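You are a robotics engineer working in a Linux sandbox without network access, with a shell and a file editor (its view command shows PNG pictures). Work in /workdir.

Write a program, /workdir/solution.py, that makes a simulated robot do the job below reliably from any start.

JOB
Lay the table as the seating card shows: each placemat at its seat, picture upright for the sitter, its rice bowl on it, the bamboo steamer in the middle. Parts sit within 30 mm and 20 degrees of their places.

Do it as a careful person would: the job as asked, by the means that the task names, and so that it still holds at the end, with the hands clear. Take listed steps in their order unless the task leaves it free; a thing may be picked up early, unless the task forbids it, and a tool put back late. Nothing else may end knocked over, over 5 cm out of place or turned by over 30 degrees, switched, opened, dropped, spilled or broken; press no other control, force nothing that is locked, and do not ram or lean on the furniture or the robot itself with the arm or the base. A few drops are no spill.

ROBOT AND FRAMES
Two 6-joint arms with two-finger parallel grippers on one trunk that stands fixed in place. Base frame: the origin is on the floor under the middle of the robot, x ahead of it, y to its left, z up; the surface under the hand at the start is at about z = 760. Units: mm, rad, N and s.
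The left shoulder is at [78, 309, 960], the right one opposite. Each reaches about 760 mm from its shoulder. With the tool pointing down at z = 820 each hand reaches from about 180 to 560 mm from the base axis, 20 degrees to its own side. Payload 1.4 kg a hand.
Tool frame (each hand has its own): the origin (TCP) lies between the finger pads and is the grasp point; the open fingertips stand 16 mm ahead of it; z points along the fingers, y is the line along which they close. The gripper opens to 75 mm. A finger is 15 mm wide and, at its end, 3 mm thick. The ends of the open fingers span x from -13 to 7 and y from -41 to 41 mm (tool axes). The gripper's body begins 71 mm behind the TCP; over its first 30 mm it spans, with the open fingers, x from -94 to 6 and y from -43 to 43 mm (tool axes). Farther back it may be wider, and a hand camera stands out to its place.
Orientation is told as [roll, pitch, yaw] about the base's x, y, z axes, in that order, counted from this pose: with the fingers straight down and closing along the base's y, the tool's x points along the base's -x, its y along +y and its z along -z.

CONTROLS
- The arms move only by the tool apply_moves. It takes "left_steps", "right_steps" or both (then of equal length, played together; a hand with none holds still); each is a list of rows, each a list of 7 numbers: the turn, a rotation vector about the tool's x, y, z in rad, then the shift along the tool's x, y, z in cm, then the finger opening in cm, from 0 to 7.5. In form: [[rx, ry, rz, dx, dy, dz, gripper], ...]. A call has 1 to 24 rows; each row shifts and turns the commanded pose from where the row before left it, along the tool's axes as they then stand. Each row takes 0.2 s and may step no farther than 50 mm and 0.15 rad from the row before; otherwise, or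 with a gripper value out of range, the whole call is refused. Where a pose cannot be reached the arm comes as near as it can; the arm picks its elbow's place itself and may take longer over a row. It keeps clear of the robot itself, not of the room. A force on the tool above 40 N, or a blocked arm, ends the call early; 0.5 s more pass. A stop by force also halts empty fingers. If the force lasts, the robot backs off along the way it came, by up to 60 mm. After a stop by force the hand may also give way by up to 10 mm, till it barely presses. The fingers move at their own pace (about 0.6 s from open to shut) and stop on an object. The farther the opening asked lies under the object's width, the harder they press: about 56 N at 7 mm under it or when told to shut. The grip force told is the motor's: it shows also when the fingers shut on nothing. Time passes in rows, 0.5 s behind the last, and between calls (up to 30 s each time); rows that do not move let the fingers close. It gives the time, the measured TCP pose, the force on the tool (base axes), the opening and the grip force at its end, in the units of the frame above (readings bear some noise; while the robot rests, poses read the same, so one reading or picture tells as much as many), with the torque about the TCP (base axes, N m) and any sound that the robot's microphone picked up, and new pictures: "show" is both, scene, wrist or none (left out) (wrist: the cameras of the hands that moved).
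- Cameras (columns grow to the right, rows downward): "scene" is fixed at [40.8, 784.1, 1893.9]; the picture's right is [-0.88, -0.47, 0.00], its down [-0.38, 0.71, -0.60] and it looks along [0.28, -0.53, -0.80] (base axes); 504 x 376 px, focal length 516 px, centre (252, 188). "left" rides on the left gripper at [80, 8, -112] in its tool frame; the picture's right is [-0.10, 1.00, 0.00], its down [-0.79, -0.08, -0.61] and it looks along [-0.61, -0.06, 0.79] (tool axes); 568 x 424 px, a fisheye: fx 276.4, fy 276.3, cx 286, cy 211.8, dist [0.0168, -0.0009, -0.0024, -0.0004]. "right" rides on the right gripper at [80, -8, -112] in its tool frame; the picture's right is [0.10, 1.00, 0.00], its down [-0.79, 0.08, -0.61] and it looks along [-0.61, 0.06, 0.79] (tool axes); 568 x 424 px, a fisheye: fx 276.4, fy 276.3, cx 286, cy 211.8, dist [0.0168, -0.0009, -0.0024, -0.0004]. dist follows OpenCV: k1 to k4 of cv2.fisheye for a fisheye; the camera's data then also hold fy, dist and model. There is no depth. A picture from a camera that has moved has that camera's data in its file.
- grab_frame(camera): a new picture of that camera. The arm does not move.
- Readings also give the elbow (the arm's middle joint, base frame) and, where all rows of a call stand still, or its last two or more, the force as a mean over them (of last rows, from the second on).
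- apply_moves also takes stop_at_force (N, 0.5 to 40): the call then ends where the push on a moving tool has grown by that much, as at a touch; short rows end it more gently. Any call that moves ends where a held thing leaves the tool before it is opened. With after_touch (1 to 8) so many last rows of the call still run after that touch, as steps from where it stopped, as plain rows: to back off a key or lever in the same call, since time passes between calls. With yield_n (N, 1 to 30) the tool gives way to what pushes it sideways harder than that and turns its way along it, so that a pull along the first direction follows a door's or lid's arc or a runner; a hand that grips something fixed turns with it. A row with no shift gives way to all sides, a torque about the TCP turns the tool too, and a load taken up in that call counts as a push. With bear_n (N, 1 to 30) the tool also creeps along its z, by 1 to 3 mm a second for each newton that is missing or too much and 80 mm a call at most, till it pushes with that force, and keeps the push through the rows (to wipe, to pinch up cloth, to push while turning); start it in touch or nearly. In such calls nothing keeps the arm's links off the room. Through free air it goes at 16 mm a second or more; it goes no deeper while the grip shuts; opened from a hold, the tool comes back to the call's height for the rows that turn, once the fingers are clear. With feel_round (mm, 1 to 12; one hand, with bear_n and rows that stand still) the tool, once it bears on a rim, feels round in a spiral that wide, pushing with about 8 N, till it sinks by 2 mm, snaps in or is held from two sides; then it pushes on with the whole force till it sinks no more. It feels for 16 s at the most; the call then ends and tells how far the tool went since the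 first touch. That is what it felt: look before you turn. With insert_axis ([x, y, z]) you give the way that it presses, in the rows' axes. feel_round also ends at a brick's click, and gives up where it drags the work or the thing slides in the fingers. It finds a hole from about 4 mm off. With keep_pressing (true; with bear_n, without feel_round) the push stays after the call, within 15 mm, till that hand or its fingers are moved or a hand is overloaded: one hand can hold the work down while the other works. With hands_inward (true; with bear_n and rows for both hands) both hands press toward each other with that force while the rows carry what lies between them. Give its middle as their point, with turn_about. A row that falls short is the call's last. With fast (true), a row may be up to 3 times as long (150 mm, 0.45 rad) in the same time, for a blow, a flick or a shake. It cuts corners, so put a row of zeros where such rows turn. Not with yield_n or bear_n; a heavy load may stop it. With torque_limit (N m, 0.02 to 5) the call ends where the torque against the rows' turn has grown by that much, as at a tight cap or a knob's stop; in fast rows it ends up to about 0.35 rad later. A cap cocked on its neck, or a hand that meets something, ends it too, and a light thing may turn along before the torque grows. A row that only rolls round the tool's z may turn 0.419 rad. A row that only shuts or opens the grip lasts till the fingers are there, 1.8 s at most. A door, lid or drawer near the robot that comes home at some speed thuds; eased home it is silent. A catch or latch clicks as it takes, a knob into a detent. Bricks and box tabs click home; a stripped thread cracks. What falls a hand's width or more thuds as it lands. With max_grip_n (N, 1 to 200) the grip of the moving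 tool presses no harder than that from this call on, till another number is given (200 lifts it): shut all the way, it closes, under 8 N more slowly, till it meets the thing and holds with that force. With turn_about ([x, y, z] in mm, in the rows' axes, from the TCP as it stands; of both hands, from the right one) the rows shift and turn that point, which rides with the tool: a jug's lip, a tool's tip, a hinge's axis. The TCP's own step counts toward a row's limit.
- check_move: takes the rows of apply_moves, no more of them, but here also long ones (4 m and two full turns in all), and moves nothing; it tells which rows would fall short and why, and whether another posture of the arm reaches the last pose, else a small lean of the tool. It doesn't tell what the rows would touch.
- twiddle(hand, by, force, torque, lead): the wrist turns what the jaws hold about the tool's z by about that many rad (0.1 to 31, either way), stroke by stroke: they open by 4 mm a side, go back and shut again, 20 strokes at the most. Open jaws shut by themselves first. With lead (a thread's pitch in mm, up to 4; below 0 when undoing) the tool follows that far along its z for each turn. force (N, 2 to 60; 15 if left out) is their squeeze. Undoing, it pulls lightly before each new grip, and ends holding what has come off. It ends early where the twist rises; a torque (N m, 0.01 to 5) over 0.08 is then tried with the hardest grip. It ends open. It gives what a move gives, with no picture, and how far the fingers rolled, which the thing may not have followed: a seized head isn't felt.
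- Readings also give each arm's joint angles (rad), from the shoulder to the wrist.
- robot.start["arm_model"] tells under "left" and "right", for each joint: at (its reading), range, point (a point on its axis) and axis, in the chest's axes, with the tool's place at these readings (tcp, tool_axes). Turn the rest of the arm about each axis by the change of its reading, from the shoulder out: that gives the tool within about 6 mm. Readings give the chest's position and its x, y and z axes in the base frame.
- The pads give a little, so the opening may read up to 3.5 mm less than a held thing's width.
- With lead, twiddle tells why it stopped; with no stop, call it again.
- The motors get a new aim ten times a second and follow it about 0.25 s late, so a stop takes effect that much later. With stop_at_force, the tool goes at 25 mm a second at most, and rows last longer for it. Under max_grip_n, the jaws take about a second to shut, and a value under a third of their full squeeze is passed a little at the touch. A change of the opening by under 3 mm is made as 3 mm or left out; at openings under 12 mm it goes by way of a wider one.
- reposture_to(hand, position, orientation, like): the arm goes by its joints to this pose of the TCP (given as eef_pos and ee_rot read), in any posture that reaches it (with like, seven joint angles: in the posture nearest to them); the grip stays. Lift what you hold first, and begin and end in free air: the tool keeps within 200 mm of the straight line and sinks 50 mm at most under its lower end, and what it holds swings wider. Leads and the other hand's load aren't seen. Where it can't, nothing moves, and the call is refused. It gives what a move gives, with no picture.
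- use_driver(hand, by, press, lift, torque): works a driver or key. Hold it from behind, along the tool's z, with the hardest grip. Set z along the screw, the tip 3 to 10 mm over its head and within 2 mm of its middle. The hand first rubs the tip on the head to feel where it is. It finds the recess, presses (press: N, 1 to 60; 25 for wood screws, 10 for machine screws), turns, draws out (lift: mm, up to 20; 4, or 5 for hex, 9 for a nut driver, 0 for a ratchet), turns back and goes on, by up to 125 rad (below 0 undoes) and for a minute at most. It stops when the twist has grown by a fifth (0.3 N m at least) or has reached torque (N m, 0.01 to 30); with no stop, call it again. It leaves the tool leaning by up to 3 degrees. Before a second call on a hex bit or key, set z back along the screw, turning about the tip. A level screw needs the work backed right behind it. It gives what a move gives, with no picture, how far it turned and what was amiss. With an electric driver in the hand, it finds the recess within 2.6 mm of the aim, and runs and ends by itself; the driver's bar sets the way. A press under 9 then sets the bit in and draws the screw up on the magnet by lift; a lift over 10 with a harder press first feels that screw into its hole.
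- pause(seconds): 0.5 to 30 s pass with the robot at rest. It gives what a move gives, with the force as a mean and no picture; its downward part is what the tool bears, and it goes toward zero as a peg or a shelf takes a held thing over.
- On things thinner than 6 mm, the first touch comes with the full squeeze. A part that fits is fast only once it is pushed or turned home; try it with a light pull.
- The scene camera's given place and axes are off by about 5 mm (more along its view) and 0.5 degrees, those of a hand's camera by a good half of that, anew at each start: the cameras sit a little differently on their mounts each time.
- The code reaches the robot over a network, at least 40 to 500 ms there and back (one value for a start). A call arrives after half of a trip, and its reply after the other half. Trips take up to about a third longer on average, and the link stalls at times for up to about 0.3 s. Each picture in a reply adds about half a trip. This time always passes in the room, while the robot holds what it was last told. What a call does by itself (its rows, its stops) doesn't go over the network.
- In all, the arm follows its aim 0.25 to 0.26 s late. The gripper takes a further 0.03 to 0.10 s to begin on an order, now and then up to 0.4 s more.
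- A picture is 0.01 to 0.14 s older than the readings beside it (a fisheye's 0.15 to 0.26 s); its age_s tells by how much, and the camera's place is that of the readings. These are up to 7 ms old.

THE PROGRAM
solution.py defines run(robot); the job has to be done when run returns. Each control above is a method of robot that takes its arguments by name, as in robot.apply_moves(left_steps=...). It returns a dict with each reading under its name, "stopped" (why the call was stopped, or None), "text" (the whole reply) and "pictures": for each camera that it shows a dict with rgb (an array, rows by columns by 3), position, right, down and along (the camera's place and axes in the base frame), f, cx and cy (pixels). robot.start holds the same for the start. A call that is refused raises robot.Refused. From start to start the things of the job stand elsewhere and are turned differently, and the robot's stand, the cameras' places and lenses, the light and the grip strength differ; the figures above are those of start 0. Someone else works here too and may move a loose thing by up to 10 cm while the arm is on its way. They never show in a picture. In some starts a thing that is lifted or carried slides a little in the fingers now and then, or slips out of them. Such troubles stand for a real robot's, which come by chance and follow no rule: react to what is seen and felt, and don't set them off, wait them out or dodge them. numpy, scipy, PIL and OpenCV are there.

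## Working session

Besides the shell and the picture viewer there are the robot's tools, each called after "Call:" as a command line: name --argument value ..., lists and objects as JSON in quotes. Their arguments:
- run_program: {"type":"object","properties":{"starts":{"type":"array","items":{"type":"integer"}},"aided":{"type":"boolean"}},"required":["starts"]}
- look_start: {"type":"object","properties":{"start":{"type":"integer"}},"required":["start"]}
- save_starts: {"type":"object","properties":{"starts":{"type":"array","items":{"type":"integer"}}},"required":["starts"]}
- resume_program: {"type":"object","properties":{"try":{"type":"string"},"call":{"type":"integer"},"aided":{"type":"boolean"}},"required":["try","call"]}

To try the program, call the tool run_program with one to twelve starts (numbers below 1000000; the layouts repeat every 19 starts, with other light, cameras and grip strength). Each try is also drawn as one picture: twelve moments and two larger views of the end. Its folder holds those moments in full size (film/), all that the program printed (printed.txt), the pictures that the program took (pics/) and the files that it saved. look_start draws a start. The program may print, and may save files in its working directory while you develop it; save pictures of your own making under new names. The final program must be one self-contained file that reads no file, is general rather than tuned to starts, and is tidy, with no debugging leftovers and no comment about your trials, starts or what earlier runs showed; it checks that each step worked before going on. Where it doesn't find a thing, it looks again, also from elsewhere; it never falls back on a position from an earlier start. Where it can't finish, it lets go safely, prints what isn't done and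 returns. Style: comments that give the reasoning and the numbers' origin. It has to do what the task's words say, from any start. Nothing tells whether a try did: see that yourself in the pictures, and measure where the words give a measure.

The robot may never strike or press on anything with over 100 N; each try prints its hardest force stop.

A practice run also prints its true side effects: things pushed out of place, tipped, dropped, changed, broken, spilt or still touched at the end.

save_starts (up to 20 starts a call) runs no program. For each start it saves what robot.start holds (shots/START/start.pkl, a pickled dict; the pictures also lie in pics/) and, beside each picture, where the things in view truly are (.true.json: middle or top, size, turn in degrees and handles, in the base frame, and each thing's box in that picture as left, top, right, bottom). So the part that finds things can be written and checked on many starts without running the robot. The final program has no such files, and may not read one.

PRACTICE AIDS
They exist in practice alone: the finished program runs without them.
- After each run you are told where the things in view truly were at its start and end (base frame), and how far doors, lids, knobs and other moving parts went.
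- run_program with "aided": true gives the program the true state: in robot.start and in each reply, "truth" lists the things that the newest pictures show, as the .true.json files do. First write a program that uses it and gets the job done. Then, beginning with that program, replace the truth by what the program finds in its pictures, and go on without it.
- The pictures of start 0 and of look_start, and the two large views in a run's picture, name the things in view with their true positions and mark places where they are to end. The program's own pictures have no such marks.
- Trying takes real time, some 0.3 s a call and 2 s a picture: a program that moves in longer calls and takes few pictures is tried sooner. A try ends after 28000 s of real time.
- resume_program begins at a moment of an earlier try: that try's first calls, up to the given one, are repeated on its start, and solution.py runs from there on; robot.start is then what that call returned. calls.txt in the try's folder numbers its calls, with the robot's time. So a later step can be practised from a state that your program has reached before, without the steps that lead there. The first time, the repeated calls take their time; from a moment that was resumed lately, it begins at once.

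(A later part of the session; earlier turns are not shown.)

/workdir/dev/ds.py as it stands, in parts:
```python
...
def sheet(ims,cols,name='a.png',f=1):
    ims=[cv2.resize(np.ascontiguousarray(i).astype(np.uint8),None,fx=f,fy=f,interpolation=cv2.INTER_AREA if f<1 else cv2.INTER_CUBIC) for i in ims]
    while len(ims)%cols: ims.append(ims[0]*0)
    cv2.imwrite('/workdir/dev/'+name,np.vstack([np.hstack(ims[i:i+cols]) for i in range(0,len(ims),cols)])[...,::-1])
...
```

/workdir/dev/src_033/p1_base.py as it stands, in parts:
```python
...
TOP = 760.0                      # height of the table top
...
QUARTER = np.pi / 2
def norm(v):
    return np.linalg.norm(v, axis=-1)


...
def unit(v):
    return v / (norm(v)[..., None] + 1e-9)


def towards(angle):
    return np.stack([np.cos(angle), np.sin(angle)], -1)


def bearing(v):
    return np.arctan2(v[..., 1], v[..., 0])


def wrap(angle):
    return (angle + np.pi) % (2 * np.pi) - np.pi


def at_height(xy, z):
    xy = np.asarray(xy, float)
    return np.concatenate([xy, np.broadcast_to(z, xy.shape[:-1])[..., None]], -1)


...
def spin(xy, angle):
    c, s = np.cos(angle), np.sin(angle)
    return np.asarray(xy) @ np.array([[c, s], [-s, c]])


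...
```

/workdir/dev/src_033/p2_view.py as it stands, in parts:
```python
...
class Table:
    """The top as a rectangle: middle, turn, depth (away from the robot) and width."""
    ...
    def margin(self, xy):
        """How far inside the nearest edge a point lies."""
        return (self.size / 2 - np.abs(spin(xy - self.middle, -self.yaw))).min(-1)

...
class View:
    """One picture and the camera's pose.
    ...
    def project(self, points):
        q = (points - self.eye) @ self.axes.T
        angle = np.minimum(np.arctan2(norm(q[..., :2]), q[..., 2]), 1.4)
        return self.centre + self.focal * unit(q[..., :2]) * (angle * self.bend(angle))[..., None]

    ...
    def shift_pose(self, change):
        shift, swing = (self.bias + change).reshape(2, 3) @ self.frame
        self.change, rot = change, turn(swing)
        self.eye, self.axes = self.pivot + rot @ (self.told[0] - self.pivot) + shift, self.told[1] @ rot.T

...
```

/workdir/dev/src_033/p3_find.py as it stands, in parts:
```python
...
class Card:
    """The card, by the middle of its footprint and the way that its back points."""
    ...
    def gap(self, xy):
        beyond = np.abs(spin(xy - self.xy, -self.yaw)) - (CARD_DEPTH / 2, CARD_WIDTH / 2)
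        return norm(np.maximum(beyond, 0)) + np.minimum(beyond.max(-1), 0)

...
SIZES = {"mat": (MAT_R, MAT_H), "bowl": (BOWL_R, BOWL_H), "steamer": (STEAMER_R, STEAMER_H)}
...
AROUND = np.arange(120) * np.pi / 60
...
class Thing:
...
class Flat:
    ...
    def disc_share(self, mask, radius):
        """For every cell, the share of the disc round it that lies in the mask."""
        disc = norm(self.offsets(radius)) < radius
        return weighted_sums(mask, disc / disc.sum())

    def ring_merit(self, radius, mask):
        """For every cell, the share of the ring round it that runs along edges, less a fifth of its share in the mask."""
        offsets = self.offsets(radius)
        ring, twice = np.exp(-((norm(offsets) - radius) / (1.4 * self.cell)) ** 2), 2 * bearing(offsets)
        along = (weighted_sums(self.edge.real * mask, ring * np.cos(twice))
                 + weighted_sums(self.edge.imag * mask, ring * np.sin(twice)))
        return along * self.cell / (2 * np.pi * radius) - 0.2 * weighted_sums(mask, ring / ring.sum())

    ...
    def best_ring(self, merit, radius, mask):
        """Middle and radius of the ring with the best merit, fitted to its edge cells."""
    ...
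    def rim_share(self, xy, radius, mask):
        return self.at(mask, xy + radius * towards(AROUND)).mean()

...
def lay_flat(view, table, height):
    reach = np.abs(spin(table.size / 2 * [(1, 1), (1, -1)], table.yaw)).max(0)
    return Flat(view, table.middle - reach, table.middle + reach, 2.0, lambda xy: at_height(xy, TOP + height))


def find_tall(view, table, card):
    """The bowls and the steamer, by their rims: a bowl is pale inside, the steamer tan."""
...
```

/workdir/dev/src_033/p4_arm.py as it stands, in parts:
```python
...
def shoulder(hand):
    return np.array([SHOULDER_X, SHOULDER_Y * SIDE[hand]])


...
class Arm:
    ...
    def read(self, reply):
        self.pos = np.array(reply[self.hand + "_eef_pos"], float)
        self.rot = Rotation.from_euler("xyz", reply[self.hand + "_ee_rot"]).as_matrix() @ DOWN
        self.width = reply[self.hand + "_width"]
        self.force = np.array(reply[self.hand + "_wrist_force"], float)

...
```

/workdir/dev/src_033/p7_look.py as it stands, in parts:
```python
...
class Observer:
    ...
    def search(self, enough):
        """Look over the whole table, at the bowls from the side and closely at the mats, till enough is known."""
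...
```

```bash
cd /workdir/dev; cat > t52.py <<'EOF'
import sys
exec(open('ds.py').read())
from multiprocessing import Pool
S=pickle.load(open('S.pkl','rb'))
def load(o):
    e=o['e']; p=dict(e['pic']); p['rgb']=cv2.imdecode(p['rgb'],1)
    v=View(p,NS(hand=e['hand'],rot=e['rot'],pos=e['pos'],bias=o['bias'])); v.shift_pose(o['change'])
    return v,Table(o['table']),Card(*o['card'])
def one(n):
    o=S[n]; view,table,card=load(o); radius,height=SIZES['steamer']
    flat=lay_flat(view,table,height); foot=lay_flat(view,table,0)
    red,green,blue=np.moveaxis(flat.rgb,-1,0)
    right=(flat.wood<0.8)&(blue<0.72*green)&(green<red)
    inside=flat.disc_share(flat.seen,radius-4)+1e-3
    top=flat.ring_merit(radius,flat.seen); low=foot.ring_merit(radius,foot.seen)
    ok=((flat.disc_share(right&flat.seen,radius-4)/inside>0.45)&(inside>0.4)&(table.margin(flat.xy)>25))&(card.gap(flat.xy)>radius-15)
    out=[]
    for merit in (top*ok,(top+np.maximum(low,0))*ok*(top>0.2)):
        if merit.max()<=0.2: out.append(None); continue
        ij=np.unravel_index(merit.argmax(),merit.shape)
        xy,r=flat.best_ring(merit,radius,flat.seen); d=norm(flat.xy-xy)
        woodlevel=np.median(red[flat.seen&(flat.wood>0.8)&(d<250)])
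        tan=right&flat.seen&(d<radius-12); rim=flat.seen&(d>radius-7)&(d<radius-1)
        t=Thing('steamer',xy,view,flat.rim_share(xy,radius,flat.seen))
        out.append((norm(xy-o['T'][0][:2]),t.doubt,top[ij],low[ij],np.median(red[tan])/woodlevel if tan.any() else 0,np.median(green[rim])/woodlevel,np.percentile(green[rim],20)/woodlevel,r,o['T'][0][2]))
    return out
if __name__=='__main__':
    with Pool(2) as P: R=P.map(one,range(len(S)))
    pickle.dump(R,open('/tmp/R52.pkl','wb'))
    np.set_printoptions(precision=2)
    for k in (0,1):
        A=np.array([(n,*r[k]) for n,r in enumerate(R) if r[k]])
        good=A[:,1]<10+A[:,2]
        print('variant',k,'found',len(A),'good',good.sum())
        print(' good percentiles',np.percentile(A[good][:,1:],[0,2,50,98,100],axis=0))
        for a in A[~good]: print('  ',S[int(a[0])]['run'],S[int(a[0])]['i'],S[int(a[0])]['e']['tag'],a[1:])
EOF
time python3 t52.py
```

```text
variant 0 found 325 good 278
 good percentiles [[  0.18   3.     0.22  -0.25   0.22   0.28   0.17  85.75 786.  ]
 [  1.41   3.     0.23  -0.17   0.27   0.32   0.22  86.33 786.  ]
 [  6.85  12.49   0.4    0.04   0.39   0.62   0.4   88.36 786.  ]
 [ 17.98  32.28   0.68   0.42   0.54   0.84   0.7   89.68 786.  ]
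 [ 24.25  39.2    0.73   0.5    0.61   1.01   0.82  90.   786.  ]]
   029_start12 17 last_look [ 25.83   9.98   0.39  -0.22   0.58   0.55   0.41  88.8  786.  ]
   029_start12 38 look_from [557.35   3.22   0.29  -0.11   1.47   0.73   0.58  88.28 786.  ]
   029_start12 81 last_look [ 19.94   6.24   0.35  -0.01   0.42   0.7    0.59  86.04 786.  ]
   029_start5 7 look_from [ 37.63   6.77   0.2   -0.07   0.54   0.3    0.22  87.77 786.  ]
   029_start5 20 last_look [ 27.12  11.2    0.27  -0.13   0.34   0.3    0.26  88.97 786.  ]
   029_start5 29 look_from [437.87   6.19   0.21  -0.02   1.09   0.51   0.4   88.35 786.  ]
   029_start5 44 last_look [ 19.73   7.21   0.41  -0.22   0.35   0.38   0.29  88.4  786.  ]
   029_start5 62 last_look [ 24.69  13.71   0.44  -0.23   0.34   0.32   0.25  88.25 786.  ]
   029_start5 65 last_look [ 25.58  13.86   0.44  -0.24   0.32   0.3    0.23  88.6  786.  ]
   029_start5 68 last_look [ 24.55  13.47   0.45  -0.24   0.32   0.3    0.25  88.38 786.  ]
   029_start5 71 last_look [ 24.91  13.76   0.44  -0.25   0.33   0.3    0.25  88.23 786.  ]
   029_start5 74 last_look [ 24.83  13.63   0.45  -0.25   0.32   0.3    0.25  88.36 786.  ]
   029_start5 77 last_look [ 25.4   13.71   0.41  -0.24   0.31   0.29   0.24  88.78 786.  ]
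   029_start5 80 last_look [ 28.82  11.41   0.23  -0.12   0.33   0.48   0.36  87.8  786.  ]
   029_start5 83 last_look [ 25.95  11.67   0.32  -0.11   0.32   0.28   0.23  88.48 786.  ]
   029_start5 89 last_look [ 28.59  11.53   0.28  -0.11   0.33   0.29   0.24  88.27 786.  ]
   029_start5 95 last_look [ 27.73  11.63   0.28  -0.12   0.33   0.28   0.23  88.69 786.  ]
   029_start5 101 last_look [ 29.17  11.77   0.26  -0.12   0.34   0.28   0.23  88.9  786.  ]
   029_start5 104 last_look [ 27.25  12.12   0.28  -0.11   0.34   0.29   0.24  88.91 786.  ]
   029_start5 107 last_look [ 27.96  11.96   0.27  -0.12   0.32   0.28   0.23  88.75 786.  ]
   029_start5 110 last_look [ 28.4   12.09   0.25  -0.11   0.33   0.29   0.24  88.95 786.  ]
   029_start5 113 last_look [ 26.17  11.95   0.21  -0.11   0.33   0.44   0.29  89.02 786.  ]
   029_start5 116 last_look [ 32.54  12.18   0.22  -0.11   0.34   0.48   0.36  88.25 786.  ]
   029_start5 122 last_look [ 32.36  12.07   0.2   -0.12   0.32   0.47   0.36  88.13 786.  ]
   029_start5 125 last_look [ 32.74  12.24   0.21  -0.11   0.34   0.5    0.35  88.17 786.  ]
   029_start5 128 last_look [ 32.55  12.15   0.2   -0.11   0.36   0.51   0.39  87.79 786.  ]
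   029_start5 140 last_look [ 28.96  11.92   0.2   -0.11   0.34   0.52   0.3   88.93 786.  ]
   029_start5 146 last_look [ 32.29  12.21   0.21  -0.1    0.34   0.54   0.4   88.03 786.  ]
   029_start5 155 last_look [ 29.14  12.44   0.27  -0.12   0.35   0.28   0.23  89.09 786.  ]
   029_start5 176 last_look [ 27.83  12.2    0.26  -0.11   0.37   0.3    0.25  88.79 786.  ]
   029_start5 182 last_look [ 27.53  12.1    0.28  -0.12   0.33   0.28   0.24  88.38 786.  ]
   029_start5 194 last_look [ 28.62  12.14   0.23  -0.12   0.33   0.28   0.22  88.92 786.  ]
   029_start5 200 last_look [ 28.    12.46   0.2   -0.12   0.34   0.29   0.23  88.87 786.  ]
   029_start5 206 last_look [ 29.58  12.21   0.26  -0.11   0.35   0.29   0.25  88.61 786.  ]
   029_start5 212 last_look [ 26.92  12.36   0.29  -0.12   0.34   0.29   0.22  88.68 786.  ]
   029_start5 218 last_look [ 28.    12.23   0.29  -0.1    0.34   0.29   0.24  88.64 786.  ]
   029_start5 224 last_look [ 28.12  12.16   0.28  -0.12   0.35   0.32   0.27  88.58 786.  ]
   029_start5 227 last_look [ 25.77  11.95   0.22  -0.1    0.33   0.57   0.3   88.72 786.  ]
   029_start5 230 last_look [ 26.87  12.36   0.24  -0.11   0.35   0.28   0.23  88.85 786.  ]
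   033_start16 9 look_from [ 32.42   6.49   0.25  -0.12   0.56   0.28   0.22  87.76 786.  ]
   033_start16 69 last_look [ 22.89  10.31   0.32   0.22   0.44   0.77   0.66  86.76 786.  ]
   033_start16 77 last_look [ 25.09   6.9    0.46   0.07   0.4    0.73   0.61  86.24 786.  ]
   033_start16 88 look_from [ 33.41   7.87   0.23  -0.09   0.58   0.33   0.23  87.28 786.  ]
   033_start24 7 look_from [ 39.8    6.67   0.21  -0.09   0.57   0.32   0.21  87.24 786.  ]
   033_start24 9 look_from [ 39.55   6.61   0.21  -0.12   0.55   0.3    0.21  87.52 786.  ]
   033_start7 26 look_from [391.46   4.2    0.21  -0.12   1.37   0.49   0.43  87.02 786.  ]
   033_start7 29 look_from [384.87   5.81   0.2   -0.15   1.29   0.49   0.42  87.3  786.  ]
variant 1 found 325 good 279
 good percentiles [[  0.18   3.     0.21  -0.25   0.22   0.28   0.18  85.8  786.  ]
 [  1.21   3.     0.23  -0.17   0.27   0.32   0.23  86.61 786.  ]
 [  6.66  11.78   0.39   0.07   0.39   0.63   0.41  88.34 786.  ]
 [ 17.97  32.25   0.68   0.45   0.54   0.84   0.7   89.69 786.  ]
 [ 24.25  39.2    0.73   0.5    0.61   1.01   0.82  90.   786.  ]]
   029_start12 17 last_look [ 25.83   9.98   0.39  -0.22   0.58   0.55   0.41  88.8  786.  ]
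   029_start12 38 look_from [557.35   3.22   0.29  -0.11   1.47   0.73   0.58  88.28 786.  ]
   029_start12 81 last_look [ 19.91   6.24   0.32   0.15   0.42   0.7    0.59  86.04 786.  ]
   029_start5 7 look_from [ 37.63   6.77   0.2   -0.07   0.54   0.3    0.22  87.77 786.  ]
   029_start5 20 last_look [ 27.12  11.2    0.27  -0.13   0.34   0.3    0.26  88.97 786.  ]
   029_start5 29 look_from [437.87   6.19   0.21  -0.02   1.09   0.51   0.4   88.35 786.  ]
   029_start5 44 last_look [ 19.73   7.21   0.41  -0.22   0.35   0.38   0.29  88.4  786.  ]
   029_start5 62 last_look [ 24.69  13.71   0.44  -0.23   0.34   0.32   0.25  88.25 786.  ]
   029_start5 65 last_look [ 25.58  13.86   0.44  -0.24   0.32   0.3    0.23  88.6  786.  ]
   029_start5 68 last_look [ 24.55  13.47   0.45  -0.24   0.32   0.3    0.25  88.38 786.  ]
   029_start5 71 last_look [ 24.91  13.76   0.44  -0.25   0.33   0.3    0.25  88.23 786.  ]
   029_start5 74 last_look [ 24.83  13.63   0.45  -0.25   0.32   0.3    0.25  88.36 786.  ]
   029_start5 77 last_look [ 25.4   13.71   0.41  -0.24   0.31   0.29   0.24  88.78 786.  ]
   029_start5 80 last_look [ 28.82  11.41   0.23  -0.12   0.33   0.48   0.36  87.8  786.  ]
   029_start5 83 last_look [ 25.95  11.67   0.32  -0.11   0.32   0.28   0.23  88.48 786.  ]
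   029_start5 89 last_look [ 28.59  11.53   0.28  -0.11   0.33   0.29   0.24  88.27 786.  ]
   029_start5 95 last_look [ 27.73  11.63   0.28  -0.12   0.33   0.28   0.23  88.69 786.  ]
   029_start5 101 last_look [ 29.17  11.77   0.26  -0.12   0.34   0.28   0.23  88.9  786.  ]
   029_start5 104 last_look [ 27.25  12.12   0.28  -0.11   0.34   0.29   0.24  88.91 786.  ]
   029_start5 107 last_look [ 27.96  11.96   0.27  -0.12   0.32   0.28   0.23  88.75 786.  ]
   029_start5 110 last_look [ 28.4   12.09   0.25  -0.11   0.33   0.29   0.24  88.95 786.  ]
   029_start5 113 last_look [ 26.17  11.95   0.21  -0.11   0.33   0.44   0.29  89.02 786.  ]
   029_start5 116 last_look [ 32.54  12.18   0.22  -0.11   0.34   0.48   0.36  88.25 786.  ]
   029_start5 122 last_look [ 32.36  12.07   0.2   -0.12   0.32   0.47   0.36  88.13 786.  ]
   029_start5 125 last_look [ 32.74  12.24   0.21  -0.11   0.34   0.5    0.35  88.17 786.  ]
   029_start5 128 last_look [ 32.55  12.15   0.2   -0.11   0.36   0.51   0.39  87.79 786.  ]
   029_start5 140 last_look [ 28.96  11.92   0.2   -0.11   0.34   0.52   0.3   88.93 786.  ]
   029_start5 146 last_look [ 32.29  12.21   0.21  -0.1    0.34   0.54   0.4   88.03 786.  ]
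   029_start5 155 last_look [ 29.14  12.44   0.27  -0.12   0.35   0.28   0.23  89.09 786.  ]
   029_start5 176 last_look [ 27.83  12.2    0.26  -0.11   0.37   0.3    0.25  88.79 786.  ]
   029_start5 182 last_look [ 27.53  12.1    0.28  -0.12   0.33   0.28   0.24  88.38 786.  ]
   029_start5 194 last_look [ 28.62  12.14   0.23  -0.12   0.33   0.28   0.22  88.92 786.  ]
   029_start5 200 last_look [ 28.    12.46   0.2   -0.12   0.34   0.29   0.23  88.87 786.  ]
   029_start5 206 last_look [ 29.58  12.21   0.26  -0.11   0.35   0.29   0.25  88.61 786.  ]
   029_start5 212 last_look [ 26.92  12.36   0.29  -0.12   0.34   0.29   0.22  88.68 786.  ]
   029_start5 218 last_look [ 28.    12.23   0.29  -0.1    0.34   0.29   0.24  88.64 786.  ]
   029_start5 224 last_look [ 28.12  12.16   0.28  -0.12   0.35   0.32   0.27  88.58 786.  ]
   029_start5 227 last_look [ 25.77  11.95   0.22  -0.1    0.33   0.57   0.3   88.72 786.  ]
   029_start5 230 last_look [ 26.87  12.36   0.24  -0.11   0.35   0.28   0.23  88.85 786.  ]
   033_start16 69 last_look [ 22.89  10.31   0.32   0.22   0.44   0.77   0.66  86.76 786.  ]
   033_start16 77 last_look [ 25.09   6.9    0.46   0.07   0.4    0.73   0.61  86.24 786.  ]
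   033_start16 88 look_from [ 33.41   7.87   0.23  -0.09   0.58   0.33   0.23  87.28 786.  ]
   033_start24 7 look_from [ 39.8    6.67   0.21  -0.09   0.57   0.32   0.21  87.24 786.  ]
   033_start24 9 look_from [ 39.55   6.61   0.21  -0.12   0.55   0.3    0.21  87.52 786.  ]
   033_start7 26 look_from [391.46   4.2    0.21  -0.12   1.37   0.49   0.43  87.02 786.  ]
   033_start7 29 look_from [384.87   5.81   0.2   -0.15   1.29   0.49   0.42  87.3  786.  ]
real	3m45.813s
user	6m46.925s
sys	0m40.098s
```

```bash
cd /workdir/dev; cat > t53.py <<'EOF'
exec(open('t52.py').read().split("def one")[0])
R=pickle.load(open('/tmp/R52.pkl','rb'))
idx=[n for n,r in enumerate(R) if r[0] and r[0][5]<0.42 and r[0][0]<10+r[0][1] and S[n]['run']!='029_start5']
print(len(idx)); 
for n in idx: print(S[n]['run'],S[n]['i'],S[n]['e']['tag'],np.round(R[n][0],2).tolist())
pick=[n for n,o in enumerate(S) if (o['run'],o['i']) in [('029_start5',62),('029_start12',17),('033_start16',77)]]+idx[::max(len(idx)//3,1)][:3]
ims=[]
for n in pick:
    o=S[n]; v,table,card=load(o); tall=find_tall(v,table,card); im=np.ascontiguousarray(v.rgb.astype(np.uint8))
    for t in tall:
        for q in v.project(at_height(t.xy+t.radius*towards(AROUND[::2]),TOP+t.height)): cv2.circle(im,tuple(q.astype(int)),1,(0,255,0),-1)
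    ims.append(im)
sheet(ims,3,f=.8)
EOF
python3 t53.py
```

```text
25
028_start0 60 last_look [7.57, 17.6, 0.28, 0.05, 0.3, 0.32, 0.27, 88.41, 786.0]
028_start0 77 last_look [6.73, 9.85, 0.34, 0.0, 0.41, 0.36, 0.3, 87.69, 786.0]
028_start4 32 last_look [11.71, 17.68, 0.23, -0.02, 0.3, 0.31, 0.23, 87.67, 786.0]
028_start4 36 look_from [12.85, 21.07, 0.26, -0.12, 0.25, 0.33, 0.24, 86.19, 786.0]
028_start4 42 look_from [8.99, 14.44, 0.38, -0.18, 0.26, 0.35, 0.25, 86.28, 786.0]
028_start4 61 look_from [8.1, 11.53, 0.51, -0.13, 0.27, 0.35, 0.26, 88.05, 786.0]
028_start4 62 last_look [2.59, 10.43, 0.46, -0.1, 0.31, 0.36, 0.28, 88.66, 786.0]
028_start4 118 last_look [7.78, 4.87, 0.57, 0.25, 0.4, 0.4, 0.32, 88.11, 786.0]
028_start4 120 last_look [10.44, 5.03, 0.49, 0.1, 0.29, 0.41, 0.33, 87.69, 786.0]
028_start4 122 last_look [9.05, 4.97, 0.59, 0.29, 0.4, 0.39, 0.25, 88.11, 786.0]
029_start12 28 look_from [8.88, 19.98, 0.23, -0.16, 0.4, 0.32, 0.27, 87.62, 786.0]
029_start12 31 look_from [7.71, 20.54, 0.24, -0.16, 0.38, 0.36, 0.27, 87.13, 786.0]
029_start3 83 last_look [6.27, 9.14, 0.4, 0.01, 0.37, 0.39, 0.33, 87.58, 786.0]
033_start16 24 look_from [8.99, 16.11, 0.32, -0.17, 0.31, 0.36, 0.3, 86.63, 786.0]
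033_start16 30 look_from [8.35, 18.53, 0.3, -0.15, 0.3, 0.31, 0.25, 88.04, 786.0]
033_start16 82 look_from [10.44, 19.2, 0.28, -0.03, 0.35, 0.41, 0.35, 85.75, 786.0]
033_start20 20 last_look [9.71, 17.17, 0.28, -0.1, 0.22, 0.35, 0.24, 87.36, 786.0]
033_start20 21 look_from [18.25, 19.76, 0.22, -0.14, 0.31, 0.28, 0.2, 88.03, 786.0]
033_start20 56 look_from [2.7, 14.2, 0.35, -0.11, 0.28, 0.4, 0.23, 87.26, 786.0]
033_start20 86 last_look [8.27, 15.43, 0.34, 0.17, 0.28, 0.38, 0.27, 87.41, 786.0]
033_start20 91 last_look [5.88, 4.85, 0.54, 0.21, 0.39, 0.38, 0.3, 87.76, 786.0]
033_start24 13 look_from [9.91, 3.73, 0.54, 0.25, 0.32, 0.38, 0.21, 87.6, 786.0]
033_start24 105 look_from [10.15, 3.0, 0.57, 0.31, 0.29, 0.39, 0.17, 87.27, 786.0]
033_start24 106 last_look [7.84, 5.08, 0.53, 0.2, 0.39, 0.38, 0.32, 88.32, 786.0]
033_start7 19 last_look [9.5, 8.02, 0.41, -0.09, 0.39, 0.4, 0.27, 87.81, 786.0]
```

View /workdir/dev/a.png

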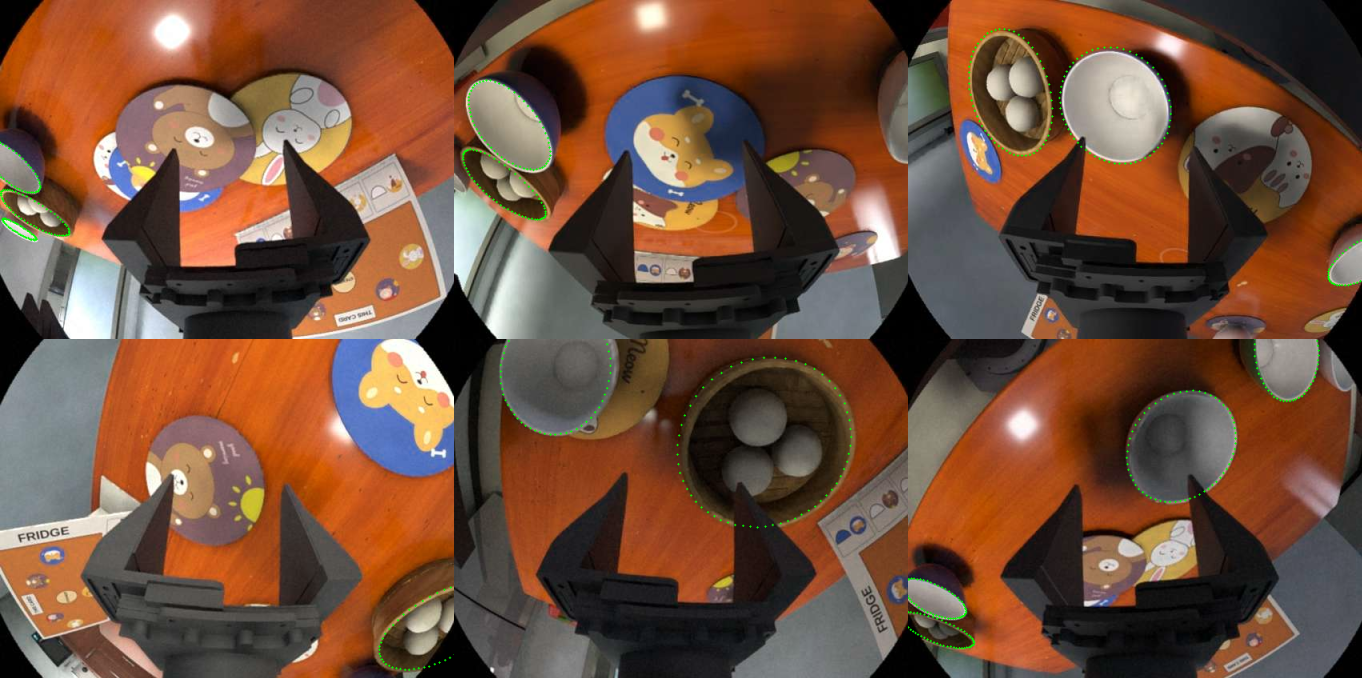

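```bash
cd /workdir/dev; cat > t54.py <<'EOF'
exec(open('t52.py').read().split("def one")[0])
R0=pickle.load(open('/tmp/R52.pkl','rb'))
def one(n):
    o=S[n]; view,table,card=load(o); radius,height=SIZES['steamer']
    flat=lay_flat(view,table,height); foot=lay_flat(view,table,0)
    red,green,blue=np.moveaxis(flat.rgb,-1,0)
    level=np.median(red[flat.seen&(flat.wood>0.8)])
    right=(flat.wood<0.8)&(blue<0.72*green)&(green<red)&(red<0.9*level)
    inside=flat.disc_share(flat.seen,radius-4)+1e-3
    top=flat.ring_merit(radius,flat.seen); low=foot.ring_merit(radius,foot.seen)
    ok=((flat.disc_share(right&flat.seen,radius-4)/inside>0.4)&(inside>0.4)&(table.margin(flat.xy)>25))&(card.gap(flat.xy)>radius-15)
    out=[]
    for merit in (top*ok,(top+np.maximum(low+0.1,0))*ok*(top>0.08),(top+np.maximum(low,0))*ok*(top>0.08)):
        ij=np.unravel_index(merit.argmax(),merit.shape)
        if merit.max()<=0.2: out.append(None); continue
        xy,r=flat.best_ring(merit,radius,flat.seen); d=norm(flat.xy-xy)
        sh=flat.rim_share(xy,radius,flat.seen); t=Thing('steamer',xy,view,sh)
        out.append((norm(xy-o['T'][0][:2]),t.doubt,top[ij],low[ij],sh,r))
    return out
if __name__=='__main__':
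    idx=[n for n,o in enumerate(S) if (R0[n][0] or n%4==0) and not (o['run']=='029_start5' and o['i']>70)]
    with Pool(2) as P: R=P.map(one,idx)
    np.set_printoptions(precision=2)
    for k in (0,1,2):
        A=np.array([(n,*r[k]) for n,r in zip(idx,R) if r[k]])
        good=A[:,1]<10+A[:,2]
        print('variant',k,'of',len(idx),'found',len(A),'good',good.sum())
        print(' good percentiles',np.percentile(np.c_[A[good][:,1:],A[good][:,3]/A[good][:,5]],[0,2,10,50,98],axis=0))
        for a in A[~good]:
            if S[int(a[0])]['e']['tag']=='look_from' or a[1]>30: print('  ',S[int(a[0])]['run'],S[int(a[0])]['i'],S[int(a[0])]['e']['tag'],a[1:])
EOF
time python3 t54.py
```

```text
variant 0 of 440 found 245 good 231
 good percentiles [[ 0.18  3.    0.21 -0.25  0.38 85.75  0.25]
 [ 1.34  3.    0.24 -0.18  0.47 86.3   0.31]
 [ 2.71  3.    0.29 -0.11  0.54 87.18  0.43]
 [ 6.61  9.63  0.43  0.1   0.76 88.32  0.62]
 [18.61 33.    0.69  0.42  1.   89.46  0.75]]
   029_start5 7 look_from [37.63  6.77  0.2  -0.07  0.73 87.77]
   033_start16 9 look_from [32.42  6.49  0.25 -0.12  0.75 87.76]
   033_start16 88 look_from [33.41  7.87  0.23 -0.09  0.65 87.28]
   033_start24 7 look_from [39.8   6.67  0.21 -0.09  0.74 87.24]
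   033_start24 9 look_from [39.55  6.61  0.21 -0.12  0.74 87.52]
variant 1 of 440 found 251 good 237
 good percentiles [[ 0.19  3.    0.12 -0.25  0.38 86.24  0.21]
 [ 1.11  3.    0.19 -0.18  0.46 86.52  0.28]
 [ 2.59  3.    0.27 -0.1   0.53 87.03  0.41]
 [ 6.39  9.65  0.41  0.14  0.75 88.31  0.58]
 [19.2  34.55  0.69  0.45  1.   89.53  0.75]]
   028_start4 48 look_from [855.92  10.7    0.11  -0.     0.45  87.69]
   029_start3 104 look_from [26.81  8.61  0.15  0.01  0.62 87.5 ]
   029_start5 7 look_from [27.91  8.01  0.2  -0.02  0.66 88.67]
   033_start16 88 look_from [31.95  7.93  0.18  0.01  0.65 87.56]
   033_start24 7 look_from [38.79  6.76  0.19 -0.02  0.73 87.4 ]
   033_start24 9 look_from [31.52  7.58  0.18 -0.04  0.69 88.26]
variant 2 of 440 found 247 good 234
 good percentiles [[ 0.19  3.    0.12 -0.25  0.38 85.8   0.24]
 [ 1.1   3.    0.22 -0.18  0.47 86.5   0.3 ]
 [ 2.57  3.    0.28 -0.1   0.53 87.09  0.41]
 [ 6.4   9.6   0.41  0.14  0.76 88.3   0.59]
 [18.56 33.82  0.69  0.45  1.   89.53  0.75]]
   029_start5 7 look_from [37.63  6.77  0.2  -0.07  0.73 87.77]
   033_start16 88 look_from [33.41  7.87  0.23 -0.09  0.65 87.28]
   033_start24 7 look_from [39.8   6.67  0.21 -0.09  0.74 87.24]
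   033_start24 9 look_from [39.55  6.61  0.21 -0.12  0.74 87.52]
real	1m31.634s
user	2m44.943s
sys	0m14.727s
```

```bash
cd /workdir/dev; cat > t55.py <<'EOF'
import sys,re
exec(open('ds.py').read())
def steps(run):
    L=pickle.load(open(f'/workdir/runs/{run}/log.pkl','rb')); out=[]
    lines=open(f'/workdir/runs/{run}/dbg.txt').read().split('\n')
    st=[(i,l) for i,l in enumerate(lines) if l.startswith('STEP')]
    for k,(i,l) in enumerate(st):
        m=re.match(r'STEP (\d+) c(\d+) t\d+ (.*?) ([lr]) (\w+)\[\s*(-?\d+)\s+(-?\d+)\](a-?\d+)?(/\d)? to \[\s*(-?\d+)\.\s+(-?\d+)\.\] (turn -?\d+)? press \[\s*(-?\d+)\.\s+(-?\d+)\.\] rho (\d+) move \[\s*(-?\d+)\.\s+(-?\d+)\.\] tilt ([\d.]+)',l)
        if not m: continue
        body=lines[i:st[k+1][0] if k+1<len(st) else None]
        errs=[b for b in body if 'slide err' in b]
        if not errs: continue
        c=int(m[2]); name=m[5]
        def tr(es):
            for e in es:
                for t in e['truth'] or []:
                    if t['name'].startswith(name) and t['name'].endswith('mat'): return np.array(t['centre'][:2]),t['yaw']
        before=tr([e for e in L if e['call']<=c+8 and (e['call']<=c or e['tag']=='last_look')][::-1]); nxt=[e for e in L if e['call']>c and e['tag']=='look_from']
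        after=tr(nxt[:2])
        if not before or not after: continue
        a=np.array([float(m[6]),float(m[7])]); b=np.array([float(m[10]),float(m[11])]); plan=b-a; true=after[0]-before[0]
        u=unit(plan)
        out.append(dict(run=run,n=int(m[1]),label=m[3],hand=m[4],name=name,rho=int(m[15]),tilt=float(m[18]),L=norm(plan),along=(true-plan)@u,across=(true-plan)@spin(u,QUARTER),turn=float(m[12][5:]) if m[12] else 0,turned=np.degrees(wrap(np.radians(after[1]-before[1]))),maperr=a-before[0],enderr=after[0]-b,far=norm(b-shoulder({'l':'left','r':'right'}[m[4]])),c=c))
    return out
if __name__=='__main__':
    for run in sys.argv[1:]:
        for s in steps(run): print(f"{s['run'][4:]:8}{s['n']:3} {s['label'][:12]:12} {s['hand']} {s['name']:6} rho{s['rho']:3} tilt{s['tilt']:5.2f} far{s['far']:4.0f} L{s['L']:4.0f} along{s['along']:4.0f} across{s['across']:4.0f} turn{s['turn']:5.0f}->{s['turned']:5.0f} map{s['maperr'].round()} end{s['enderr'].round()}")
EOF
python3 t55.py 033_start16 033_start20 033_start24 033_start7
```

```text
start16   5 peel a mat o r brown  rho 61 tilt 0.25 far 401 L 150 along   2 across -33 turn    0->  -20 map[-2.  6.] end[14. 25.]
start16   7 peel a mat o l rabbit rho 65 tilt 0.20 far 413 L 136 along  15 across -29 turn    0->   -2 map[0. 5.] end[26. 15.]
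start16   8 drag a mat t l rabbit rho 64 tilt 0.20 far 458 L 175 along  12 across   3 turn  -31->  -34 map[-1. -1.] end[-3. 13.]
start16   9 drag a mat t l pink   rho 15 tilt 0.40 far 588 L 223 along  16 across  -0 turn   -0->    1 map[-2.  6.] end[14.  4.]
start16  10 peel a mat o r dog    rho 75 tilt 0.40 far 518 L  96 along  12 across  13 turn    0->  -49 map[-2.  4.] end[17.  5.]
start16  11 peel a mat o r dog    rho 60 tilt 0.25 far 504 L 143 along  12 across  28 turn    0->  -25 map[ 0. -1.] end[ 28. -11.]
start16  12 drag a mat t r dog    rho 52 tilt 0.20 far 519 L 250 along  16 across   3 turn   21->    2 map[-3. -1.] end[  3. -15.]
start16  13 drag a mat a r cat    rho 75 tilt 0.20 far 383 L  39 along   8 across  -1 turn  -17->  -11 map[-4.  6.] end[ -3. -10.]
start16  15 drag a mat t r brown  rho 52 tilt 0.45 far 555 L 406 along  -4 across  -8 turn  -67->  -55 map[-9. 18.] end[  1. -22.]
start16  16 drag a mat t r brown  rho 75 tilt 0.55 far 560 L  56 along  -8 across   3 turn  -22->  -17 map[-4.  1.] end[4. 8.]
start16  17 turn a mat   r brown  rho 75 tilt 0.25 far 493 L  74 along   2 across  18 turn  -20->  -32 map[-3.  0.] end[ 10. -17.]
start16  18 drag a mat t r brown  rho 35 tilt 0.40 far 603 L 104 along   7 across -16 turn   10->   10 map[-3. -1.] end[ 10. -15.]
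start16  19 drag a mat t r brown  rho 35 tilt 0.40 far 602 L  22 along  -7 across  -7 turn   -0->   -2 map[-4. -3.] end[13. -1.]
start16  20 turn a mat   r dog    rho 75 tilt 0.35 far 487 L  75 along  -5 across  -6 turn   21->   28 map[-6. -2.] end[13. -2.]
start16  21 drag a mat t r dog    rho 75 tilt 0.35 far 519 L  52 along   2 across   9 turn   -8->   -3 map[-4. -3.] end[13.  2.]
start16  22 drag a mat t r cat    rho 75 tilt 0.00 far 350 L 166 along -28 across   3 turn  -50->  -61 map[-7.  3.] end[ 25. -24.]
start16  23 drag a mat t r cat    rho 35 tilt 0.20 far 350 L  23 along  -4 across   1 turn   -0->    1 map[-4. 14.] end[  7. -16.]
start20   8 peel a mat o r brown  rho 71 tilt 0.55 far 582 L 130 along -91 across  26 turn    0->  -37 map[ 0. -1.] end[-37.  88.]
start20   9 peel a mat o l rabbit rho 74 tilt 0.20 far 430 L 110 along   8 across -13 turn    0->  -16 map[-2.  2.] end[10. 11.]
start20  10 peel a mat o l rabbit rho 60 tilt 0.20 far 443 L  53 along   3 across  -0 turn    0->   -3 map[-2.  2.] end[3. 1.]
start20  11 drag a mat t l rabbit rho 15 tilt 0.20 far 504 L 220 along  14 across   1 turn   -0->    2 map[ 1. -3.] end[-1. 17.]
start20  12 drag a mat t l pink   rho 15 tilt 0.55 far 633 L 249 along  24 across   7 turn    6->   11 map[ 0. -4.] end[ 8. 28.]
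start20  13 drag a mat t l pink   rho 15 tilt 0.60 far 637 L  25 along   1 across   3 turn    0->    0 map[-1. -3.] end[4. 2.]
start20  14 peel a mat o r brown  rho 60 tilt 0.50 far 589 L 141 along   9 across -21 turn    0->  -34 map[ 0. -1.] end[-16. -15.]
start20  15 drag a mat t r brown  rho 75 tilt 0.50 far 669 L 101 along   6 across  16 turn  -27->  -26 map[-2. -3.] end[11. 18.]
start20  16 drag a mat t r brown  rho 75 tilt 0.65 far 669 L  17 along   2 across   2 turn   -2->   -5 map[-2. -4.] end[3. 1.]
start20  17 peel a mat o l dog    rho 63 tilt 0.55 far 587 L 143 along  11 across  -9 turn    0->    4 map[1. 1.] end[10.  7.]
start20  18 drag a mat t r cat    rho 75 tilt 0.20 far 380 L 192 along  22 across -13 turn  -57->  -53 map[0. 2.] end[-14.  19.]
start20  19 drag a mat t r dog    rho 35 tilt 0.50 far 517 L 456 along  -2 across  24 turn  -16->  -62 map[ 0. -2.] end[24.  2.]
start20  20 drag a mat t r brown  rho 75 tilt 0.50 far 669 L  32 along  10 across  -9 turn  -15->  -19 map[-2. -3.] end[ 6. 16.]
start20  21 drag a mat t r dog    rho 75 tilt 0.20 far 568 L 115 along  10 across   2 turn   39->   37 map[-2. -3.] end[ 4. -7.]
start20  22 drag a mat t l cat    rho 64 tilt 0.20 far 419 L  25 along -25 across   0 turn   -3->    0 map[-3.  0.] end[-14.  19.]
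start20  23 drag a mat t r cat    rho 64 tilt 0.20 far 380 L  25 along   5 across   1 turn   -3->   -1 map[-1.  1.] end[ 5. -4.]
start24   6 peel a mat o r brown  rho 60 tilt 0.25 far 458 L 146 along   8 across -21 turn    0->   -7 map[-7.  3.] end[ 7. 19.]
start24   7 drag a mat t l rabbit rho 35 tilt 0.20 far 475 L 396 along  27 across   6 turn   -9->  -11 map[-3.  5.] end[-5. 21.]
start24   8 drag a mat t l rabbit rho  0 tilt 0.20 far 475 L  20 along  -3 across   2 turn   -0->    0 map[ 1. -1.] end[0. 4.]
start24   9 peel a mat o r dog    rho 77 tilt 0.15 far 496 L  88 along  18 across  -0 turn    0->  -50 map[-7.  1.] end[ 20. -14.]
start24  10 peel a mat o l dog    rho 60 tilt 0.45 far 495 L 223 along  38 across -42 turn    0->   42 map[-8.  0.] end[50. 38.]
start24  11 peel a mat o l dog    rho 64 tilt 0.40 far 535 L 226 along  29 across  18 turn    0->  -53 map[-9.  5.] end[ 13. -39.]
start24  13 peel a mat o r dog    rho 67 tilt 0.30 far 502 L  84 along   6 across  18 turn    0->    7 map[-8.  0.] end[25.  9.]
start24  14 drag a mat t r dog    rho 35 tilt 0.20 far 497 L 332 along  13 across  -6 turn   17->   27 map[-6. -2.] end[ -1. -10.]
start24  15 drag a mat t r dog    rho 75 tilt 0.20 far 497 L  16 along   3 across  -2 turn   -6->   -5 map[-9. -3.] end[12.  4.]
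start24  17 peel a mat o l rabbit rho 60 tilt 0.30 far 517 L 132 along  17 across   7 turn    0->   -3 map[-3.  0.] end[ 14. -15.]
start24  18 drag a mat a l rabbit rho 64 tilt 0.20 far 386 L 143 along  14 across  -8 turn  -12->   -1 map[-3.  1.] end[-12.   4.]
start24  19 drag a mat t l pink   rho 52 tilt 0.20 far 580 L 219 along  11 across  -8 turn   23->   34 map[-4. -2.] end[  5. -12.]
start24  20 drag a mat t l rabbit rho 35 tilt 0.20 far 475 L 232 along   4 across   1 turn   -9->  -20 map[-1.  0.] end[1. 4.]
start24  21 drag a mat a r cat    rho 75 tilt 0.20 far 407 L  40 along   7 across   1 turn  -18->  -13 map[-5.  0.] end[ 2. -6.]
start24  22 drag a mat t r brown  rho 52 tilt 0.60 far 523 L 344 along  -0 across  -1 turn  -60->  -62 map[-8.  6.] end[ 7. -7.]
start24  23 drag a mat t r brown  rho 15 tilt 0.25 far 543 L 184 along  -5 across   2 turn   -9->   -7 map[-6. -3.] end[6. 8.]
start24  24 turn a mat   r brown  rho 75 tilt 0.20 far 480 L  67 along   7 across  -2 turn  -18->  -13 map[-7. -3.] end[1. 7.]
start24  25 drag a mat t r brown  rho 35 tilt 0.40 far 610 L 137 along   9 across  -4 turn   -3->   -6 map[-7. -2.] end[16. -3.]
start24  26 drag a mat t r cat    rho 75 tilt 0.00 far 386 L 127 along -17 across -11 turn  -29->  -43 map[-5. -1.] end[25.  0.]
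start24  27 drag a mat t l cat    rho 75 tilt 0.20 far 346 L  19 along   3 across  -1 turn    3->    1 map[-6.  2.] end[ 3. -1.]
start24  28 turn a mat   r cat    rho 75 tilt 0.20 far 416 L  56 along  12 across   6 turn   15->   10 map[-7. -1.] end[19.  7.]
start24  29 drag a mat t r cat    rho 52 tilt 0.20 far 386 L  66 along  -1 across  -1 turn    3->    1 map[-5.  1.] end[6. 0.]
start7    6 peel a mat o l brown  rho 60 tilt 0.20 far 340 L 137 along  11 across  -6 turn    0->  -23 map[3. 3.] end[-11.   6.]
start7    8 peel a mat o r dog    rho 76 tilt 0.45 far 535 L  96 along  10 across  16 turn    0->  -51 map[-3.  4.] end[20.  5.]
start7    9 peel a mat o r dog    rho 60 tilt 0.30 far 514 L 124 along   9 across  18 turn    0->  -15 map[-6.  1.] end[ 24. -10.]
start7   11 drag a mat t r dog    rho 52 tilt 0.20 far 502 L 257 along  10 across   7 turn   21->   10 map[-5. -5.] end[10. -6.]
start7   12 peel a mat o l rabbit rho 75 tilt 0.20 far 389 L 101 along   5 across  11 turn    0->  -34 map[-2. -3.] end[-10.   5.]
start7   13 peel a mat o l rabbit rho 60 tilt 0.20 far 407 L 110 along  12 across  28 turn    0->   -2 map[0. 2.] end[-25.  15.]
start7   14 drag a mat t l pink   rho 35 tilt 0.40 far 592 L 211 along  12 across  -2 turn    8->    2 map[-4. -3.] end[14.  9.]
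start7   15 drag a mat t l pink   rho 75 tilt 0.30 far 592 L  12 along  -0 across  -1 turn    1->    1 map[-3. -4.] end[3. 5.]
start7   16 drag a mat t l rabbit rho 52 tilt 0.25 far 477 L 147 along   6 across   3 turn   18->   18 map[-3. -3.] end[ 2. 10.]
start7   17 drag a mat a r cat    rho 75 tilt 0.25 far 412 L  48 along   8 across   3 turn  -21->  -14 map[-4.  1.] end[ 0. -8.]
start7   18 drag a mat t r brown  rho 52 tilt 0.60 far 548 L 367 along   2 across  10 turn  -61->  -66 map[-4.  4.] end[12.  2.]
start7   19 drag a mat t r brown  rho 52 tilt 0.30 far 620 L 128 along -27 across  18 turn  -12->   -1 map[-5. -4.] end[ 1. 36.]
start7   20 drag a mat t r brown  rho 75 tilt 0.65 far 620 L  30 along  -0 across   4 turn   -8->   -8 map[-5. -6.] end[9. 7.]
start7   21 drag a mat t r cat    rho 75 tilt 0.00 far 381 L 174 along -29 across  -8 turn  -44->  -62 map[-5.  0.] end[ 32. -12.]
start7   22 drag a mat t l cat    rho 75 tilt 0.00 far 354 L  29 along  -8 across   2 turn   12->   16 map[-4.  6.] end[ 11. -10.]
```

```bash
cd /workdir/dev; sed -i "s/,c=c))/,c=c,press=np.array([float(m[13]),float(m[14])]),move=np.array([float(m[16]),float(m[17])]),true=true,line=l))/" t55.py; cat > t56.py <<'EOF'
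exec(open('t55.py').read().split("if __name__")[0])
A=sum((steps(r) for r in ['033_start16','033_start20','033_start24','033_start7']),[])
for s in A:
    if not s['label'].startswith('peel'): continue
    p=s['press']+s['maperr']; m=s['move']; a0=wrap(bearing(m)-bearing(p)); a1=wrap(a0-np.radians(s['turned']))
    k=np.log(np.tan(abs(a0)/2+1e-3)/np.tan(abs(a1)/2+1e-3))/norm(m)
    stuck=p+m-spin(p,np.radians(s['turned']))
    print(s['run'][4:],s['n'],s['name'],'rho %.0f slant %.0f->%.0f len %.0f k*rho %.2f'%(norm(p),np.degrees(a0),np.degrees(a1),norm(m),k*norm(p)),'slip',(stuck-s['true']).round())
print()
# refit of the drag model
def sim(s,x):
    rolls=[float(v) for v in re.search(r'rolls \[(.*)\]',s['line'])[1].split()]
    return 0
EOF
python3 t56.py; grep -h "STEP 22\|STEP 19 " -A14 ../runs/033_start20/dbg.txt | cut -c1-220
```

```text
start16 5 brown rho 62 slant -52->-32 len 190 k*rho 0.17 slip [-17.  12.]
start16 7 rabbit rho 69 slant -29->-27 len 160 k*rho 0.03 slip [1. 5.]
start16 10 dog rho 75 slant -61->-12 len 130 k*rho 1.00 slip [-5. -8.]
start16 11 dog rho 61 slant 0->25 len 160 k*rho -2.06 slip [ -2. -11.]
start20 8 brown rho 72 slant -57->-20 len 170 k*rho 0.47 slip [  32. -110.]
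start20 9 rabbit rho 76 slant -32->-16 len 130 k*rho 0.43 slip [-3.  3.]
start20 10 rabbit rho 62 slant -2->1 len 60 k*rho 1.09 slip [-2.  5.]
start20 14 brown rho 61 slant -57->-23 len 180 k*rho 0.33 slip [ 0. -8.]
start20 17 dog rho 63 slant 1->-3 len 160 k*rho -0.53 slip [-3.  8.]
start24 6 brown rho 67 slant -29->-22 len 170 k*rho 0.11 slip [-9.  8.]
start24 9 dog rho 70 slant -57->-7 len 120 k*rho 1.29 slip [-2.  5.]
start24 10 dog rho 61 slant -8->-50 len 250 k*rho -0.47 slip [-4. 10.]
start24 11 dog rho 60 slant -23->30 len 260 k*rho -0.07 slip [ -4. -13.]
start24 13 dog rho 63 slant 38->31 len 100 k*rho 0.14 slip [ 3. -2.]
start24 17 rabbit rho 59 slant 2->5 len 150 k*rho -0.31 slip [-3. -1.]
start7 6 brown rho 57 slant -29->-6 len 160 k*rho 0.58 slip [-6.  5.]
start7 8 dog rho 73 slant -60->-9 len 130 k*rho 1.10 slip [ -5. -11.]
start7 9 dog rho 59 slant 6->21 len 140 k*rho -0.54 slip [ -3. -11.]
start7 12 rabbit rho 73 slant -34->0 len 120 k*rho 2.57 slip [-1.  9.]
start7 13 rabbit rho 62 slant 30->32 len 130 k*rho -0.03 slip [-2.  6.]

STEP 19 c355 t634 drag a mat to its seat r dog[601  55]a-21 to [ 567. -400.] turn -16 press [  9. -34.] rho 35 move [ -51. -487.] tilt 0.50 rolls [-2. -1.]
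  hover [] None
  bare 1481 2
  slide err [-7. -1.] lead [-1. -5.] z 767 F 7
  slide err [-2. -2.] lead [-6. -5.] z 767 F 7
  slide err [-1. -3.] lead [-8. -7.] z 767 F 8
  slide err [-3.  1.] lead [ -9. -10.] z 767 F 7
  slide err [-2. -0.] lead [-11.  -9.] z 766 F 4
  slide err [-1.  1.] lead [-13.  -9.] z 766 F 6
  slide err [-1.  8.] lead [-11. -12.] z 766 F 6
  slide err [1. 1.] lead [-11.  -6.] z 766 F 8
  slide err [2. 4.] lead [-10.  -6.] z 767 F 5
  slide err [ 2. -1.] lead [-9. -3.] z 766 F 7
  look#61 r dog[ 589 -401]d[22 -1] brown[ 741 -314]a-15d[ 12 -28]
  look#62 r dog[ 589 -401]a39d[0 0]
--
STEP 22 c406 t720 drag a mat to its seat l cat[306  -7]a-3 to [323. -26.] turn -3 press [17. 62.] rho 64 move [ 21. -21.] tilt 0.20 rolls [1. 0.]
  hover [] None
  bare 1387 0
  slide err [ 19. -20.] lead [ 3. -4.] z 765 F 14
  look#69 l cat[308  -6]d[-15  20]
  look#70 l cat[308  -6]a-3d[0 0]
STEP 23 c419 t742 drag a mat to its seat r cat[308  -6]a-3 to [323. -26.] turn -3 press [64.  0.] rho 64 move [ 16. -25.] tilt 0.20 rolls [ 0. -0.]
  hover [('bowl', array([312., 175.]), 6)] None
  bare 1431 0
  slide err [ 1. -7.] lead [ 3. -4.] z 764 F 9
  look#72 r cat[325 -30]a-6d[ 2 -4]
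  look#73 r
STEP 24 c435 t769 set a bowl in its place r bowl[ 335 -574] to [ 730. -278.]  
  hover [('bowl', array([ 333., -576.]), 5)] [-2. -2.]
  grasp [ 2.  0. -1.] width 13.0
```

```bash
cd /workdir; grep -n -B8 -A8 "HINDERED" runs/033_start20/dbg.txt | cut -c1-420; grep -n -B4 -A3 "HINDERED" runs/033_start7/dbg.txt | cut -c1-420
```

```text
244-  carried [-6. -9. -3.] sag 9.5 width 4.7
245-  set [ 2.  1. -0.] width 4.7
246-  look#90 r steamer[555 -28]d[  7 -13]
247-STEP 30 c549 t985 set a steamer in its place l steamer[555 -28] to [548. -15.]  
248-  hover [('steamer', array([558., -23.]), 5)] [4. 5.]
249-  grasp [ 1.  1. -2.] width 4.4
250-  carried [-13.   4.   4.] sag 22.700000000000045 width 3.1
251-  set [ 2. -0. -1.] width 3.1
252:  HINDERED ['time: 1012.8', "left hand out of reach, approached as far as the arm can: row 1 (row 1: the arm can't take that pose from this posture; short by 0.0 mm and 0.07 rad)", "left joints allow a turn about the tool's z of: [0.175, -0.873]"] [498.  57. 804.] [513.  50. 802.] [-33.  58.  46. 177.  -1. 108.]
253:  HINDERED ['time: 1018.7', 'left hand out of reach, approached as far as the arm can: row 13 (row 13: joint 4 at its end (1 is at the shoulder); short by 12.0 mm and 0.122 rad)', "left joints allow a turn about the tool's z of: [1.571, -0.175]"] [466.  53. 989.] [ 443.   52. 1020.] [-33.  34.  37. 158.   1.   1.]
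254-  look#92 l bowl[710 292]d[-2 16] pink[701 298]a-6d[-1 10]
255-  look#93 l
256-  look#94 l bowl[708 280]d[ -2 -12]
257-  look#95 l
258-  look#96 r
259-  look#97 r
260-END bowl[541 490] bowl[321 -26] dog[ 585 -526]a6 rabbit[528 501]a-3 cat[326 -28]a-3 bowl[ 592 -524] bowl[ 734 -289] bowl[708 280] steamer[543 -13] pink[700 290]a-6 brown[ 732 -272]a3
261-GOALS {'dog': [585.0, -516.0], 'cat': [323.0, -26.0], 'rabbit': [528.0, 488.0], 'brown': [729.0, -285.0], 'pink': [698.0, 274.0]} middle [540. -15.] table [567. -16.] 3.2783848507098177 card [796.  90.] [804.  55.]
43-  slide err [-2.  2.] lead [-4.  3.] z 766 F 7
44-  slide err [-6.  4.] lead [-6.  4.] z 764 F 6
45-  slide err [-4.  3.] lead [-10.   8.] z 762 F 7
46-  slide err [-4.  3.] lead [-13.  10.] z 762 F 7
47:  HINDERED ['time: 255.5', "left hand out of reach, approached as far as the arm can: row 6 (row 6: the arm would meet the robot's body; short by 8.0 mm and 0.035 rad)", "left joints allow a turn about the tool's z of: [0.0, -1.571]"] [254. 113. 780.] [252. 114. 789.] [-39.  11. 127. 165.  -1. -26.]
48-  look#20 l brown[304  86]d[-12   9] dog[472 -41]a-45/1d[-4 -2] steamer[ 314 -250]d[ -1 -11] bowl[ 283 -439]d[  1 -19] ERR pink b[510. 130.]z762t0 map mat[451 -56] da0
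49-  look#21 r rabbit[495 136]a-18d[-8  5] ERR pink b[510. 130.]z762t0 map mat[451 -56] da0
50-STEP 7 c119 t268 skim a mat off r rabbit[495 136]a-18 to [480. 155.]  
```

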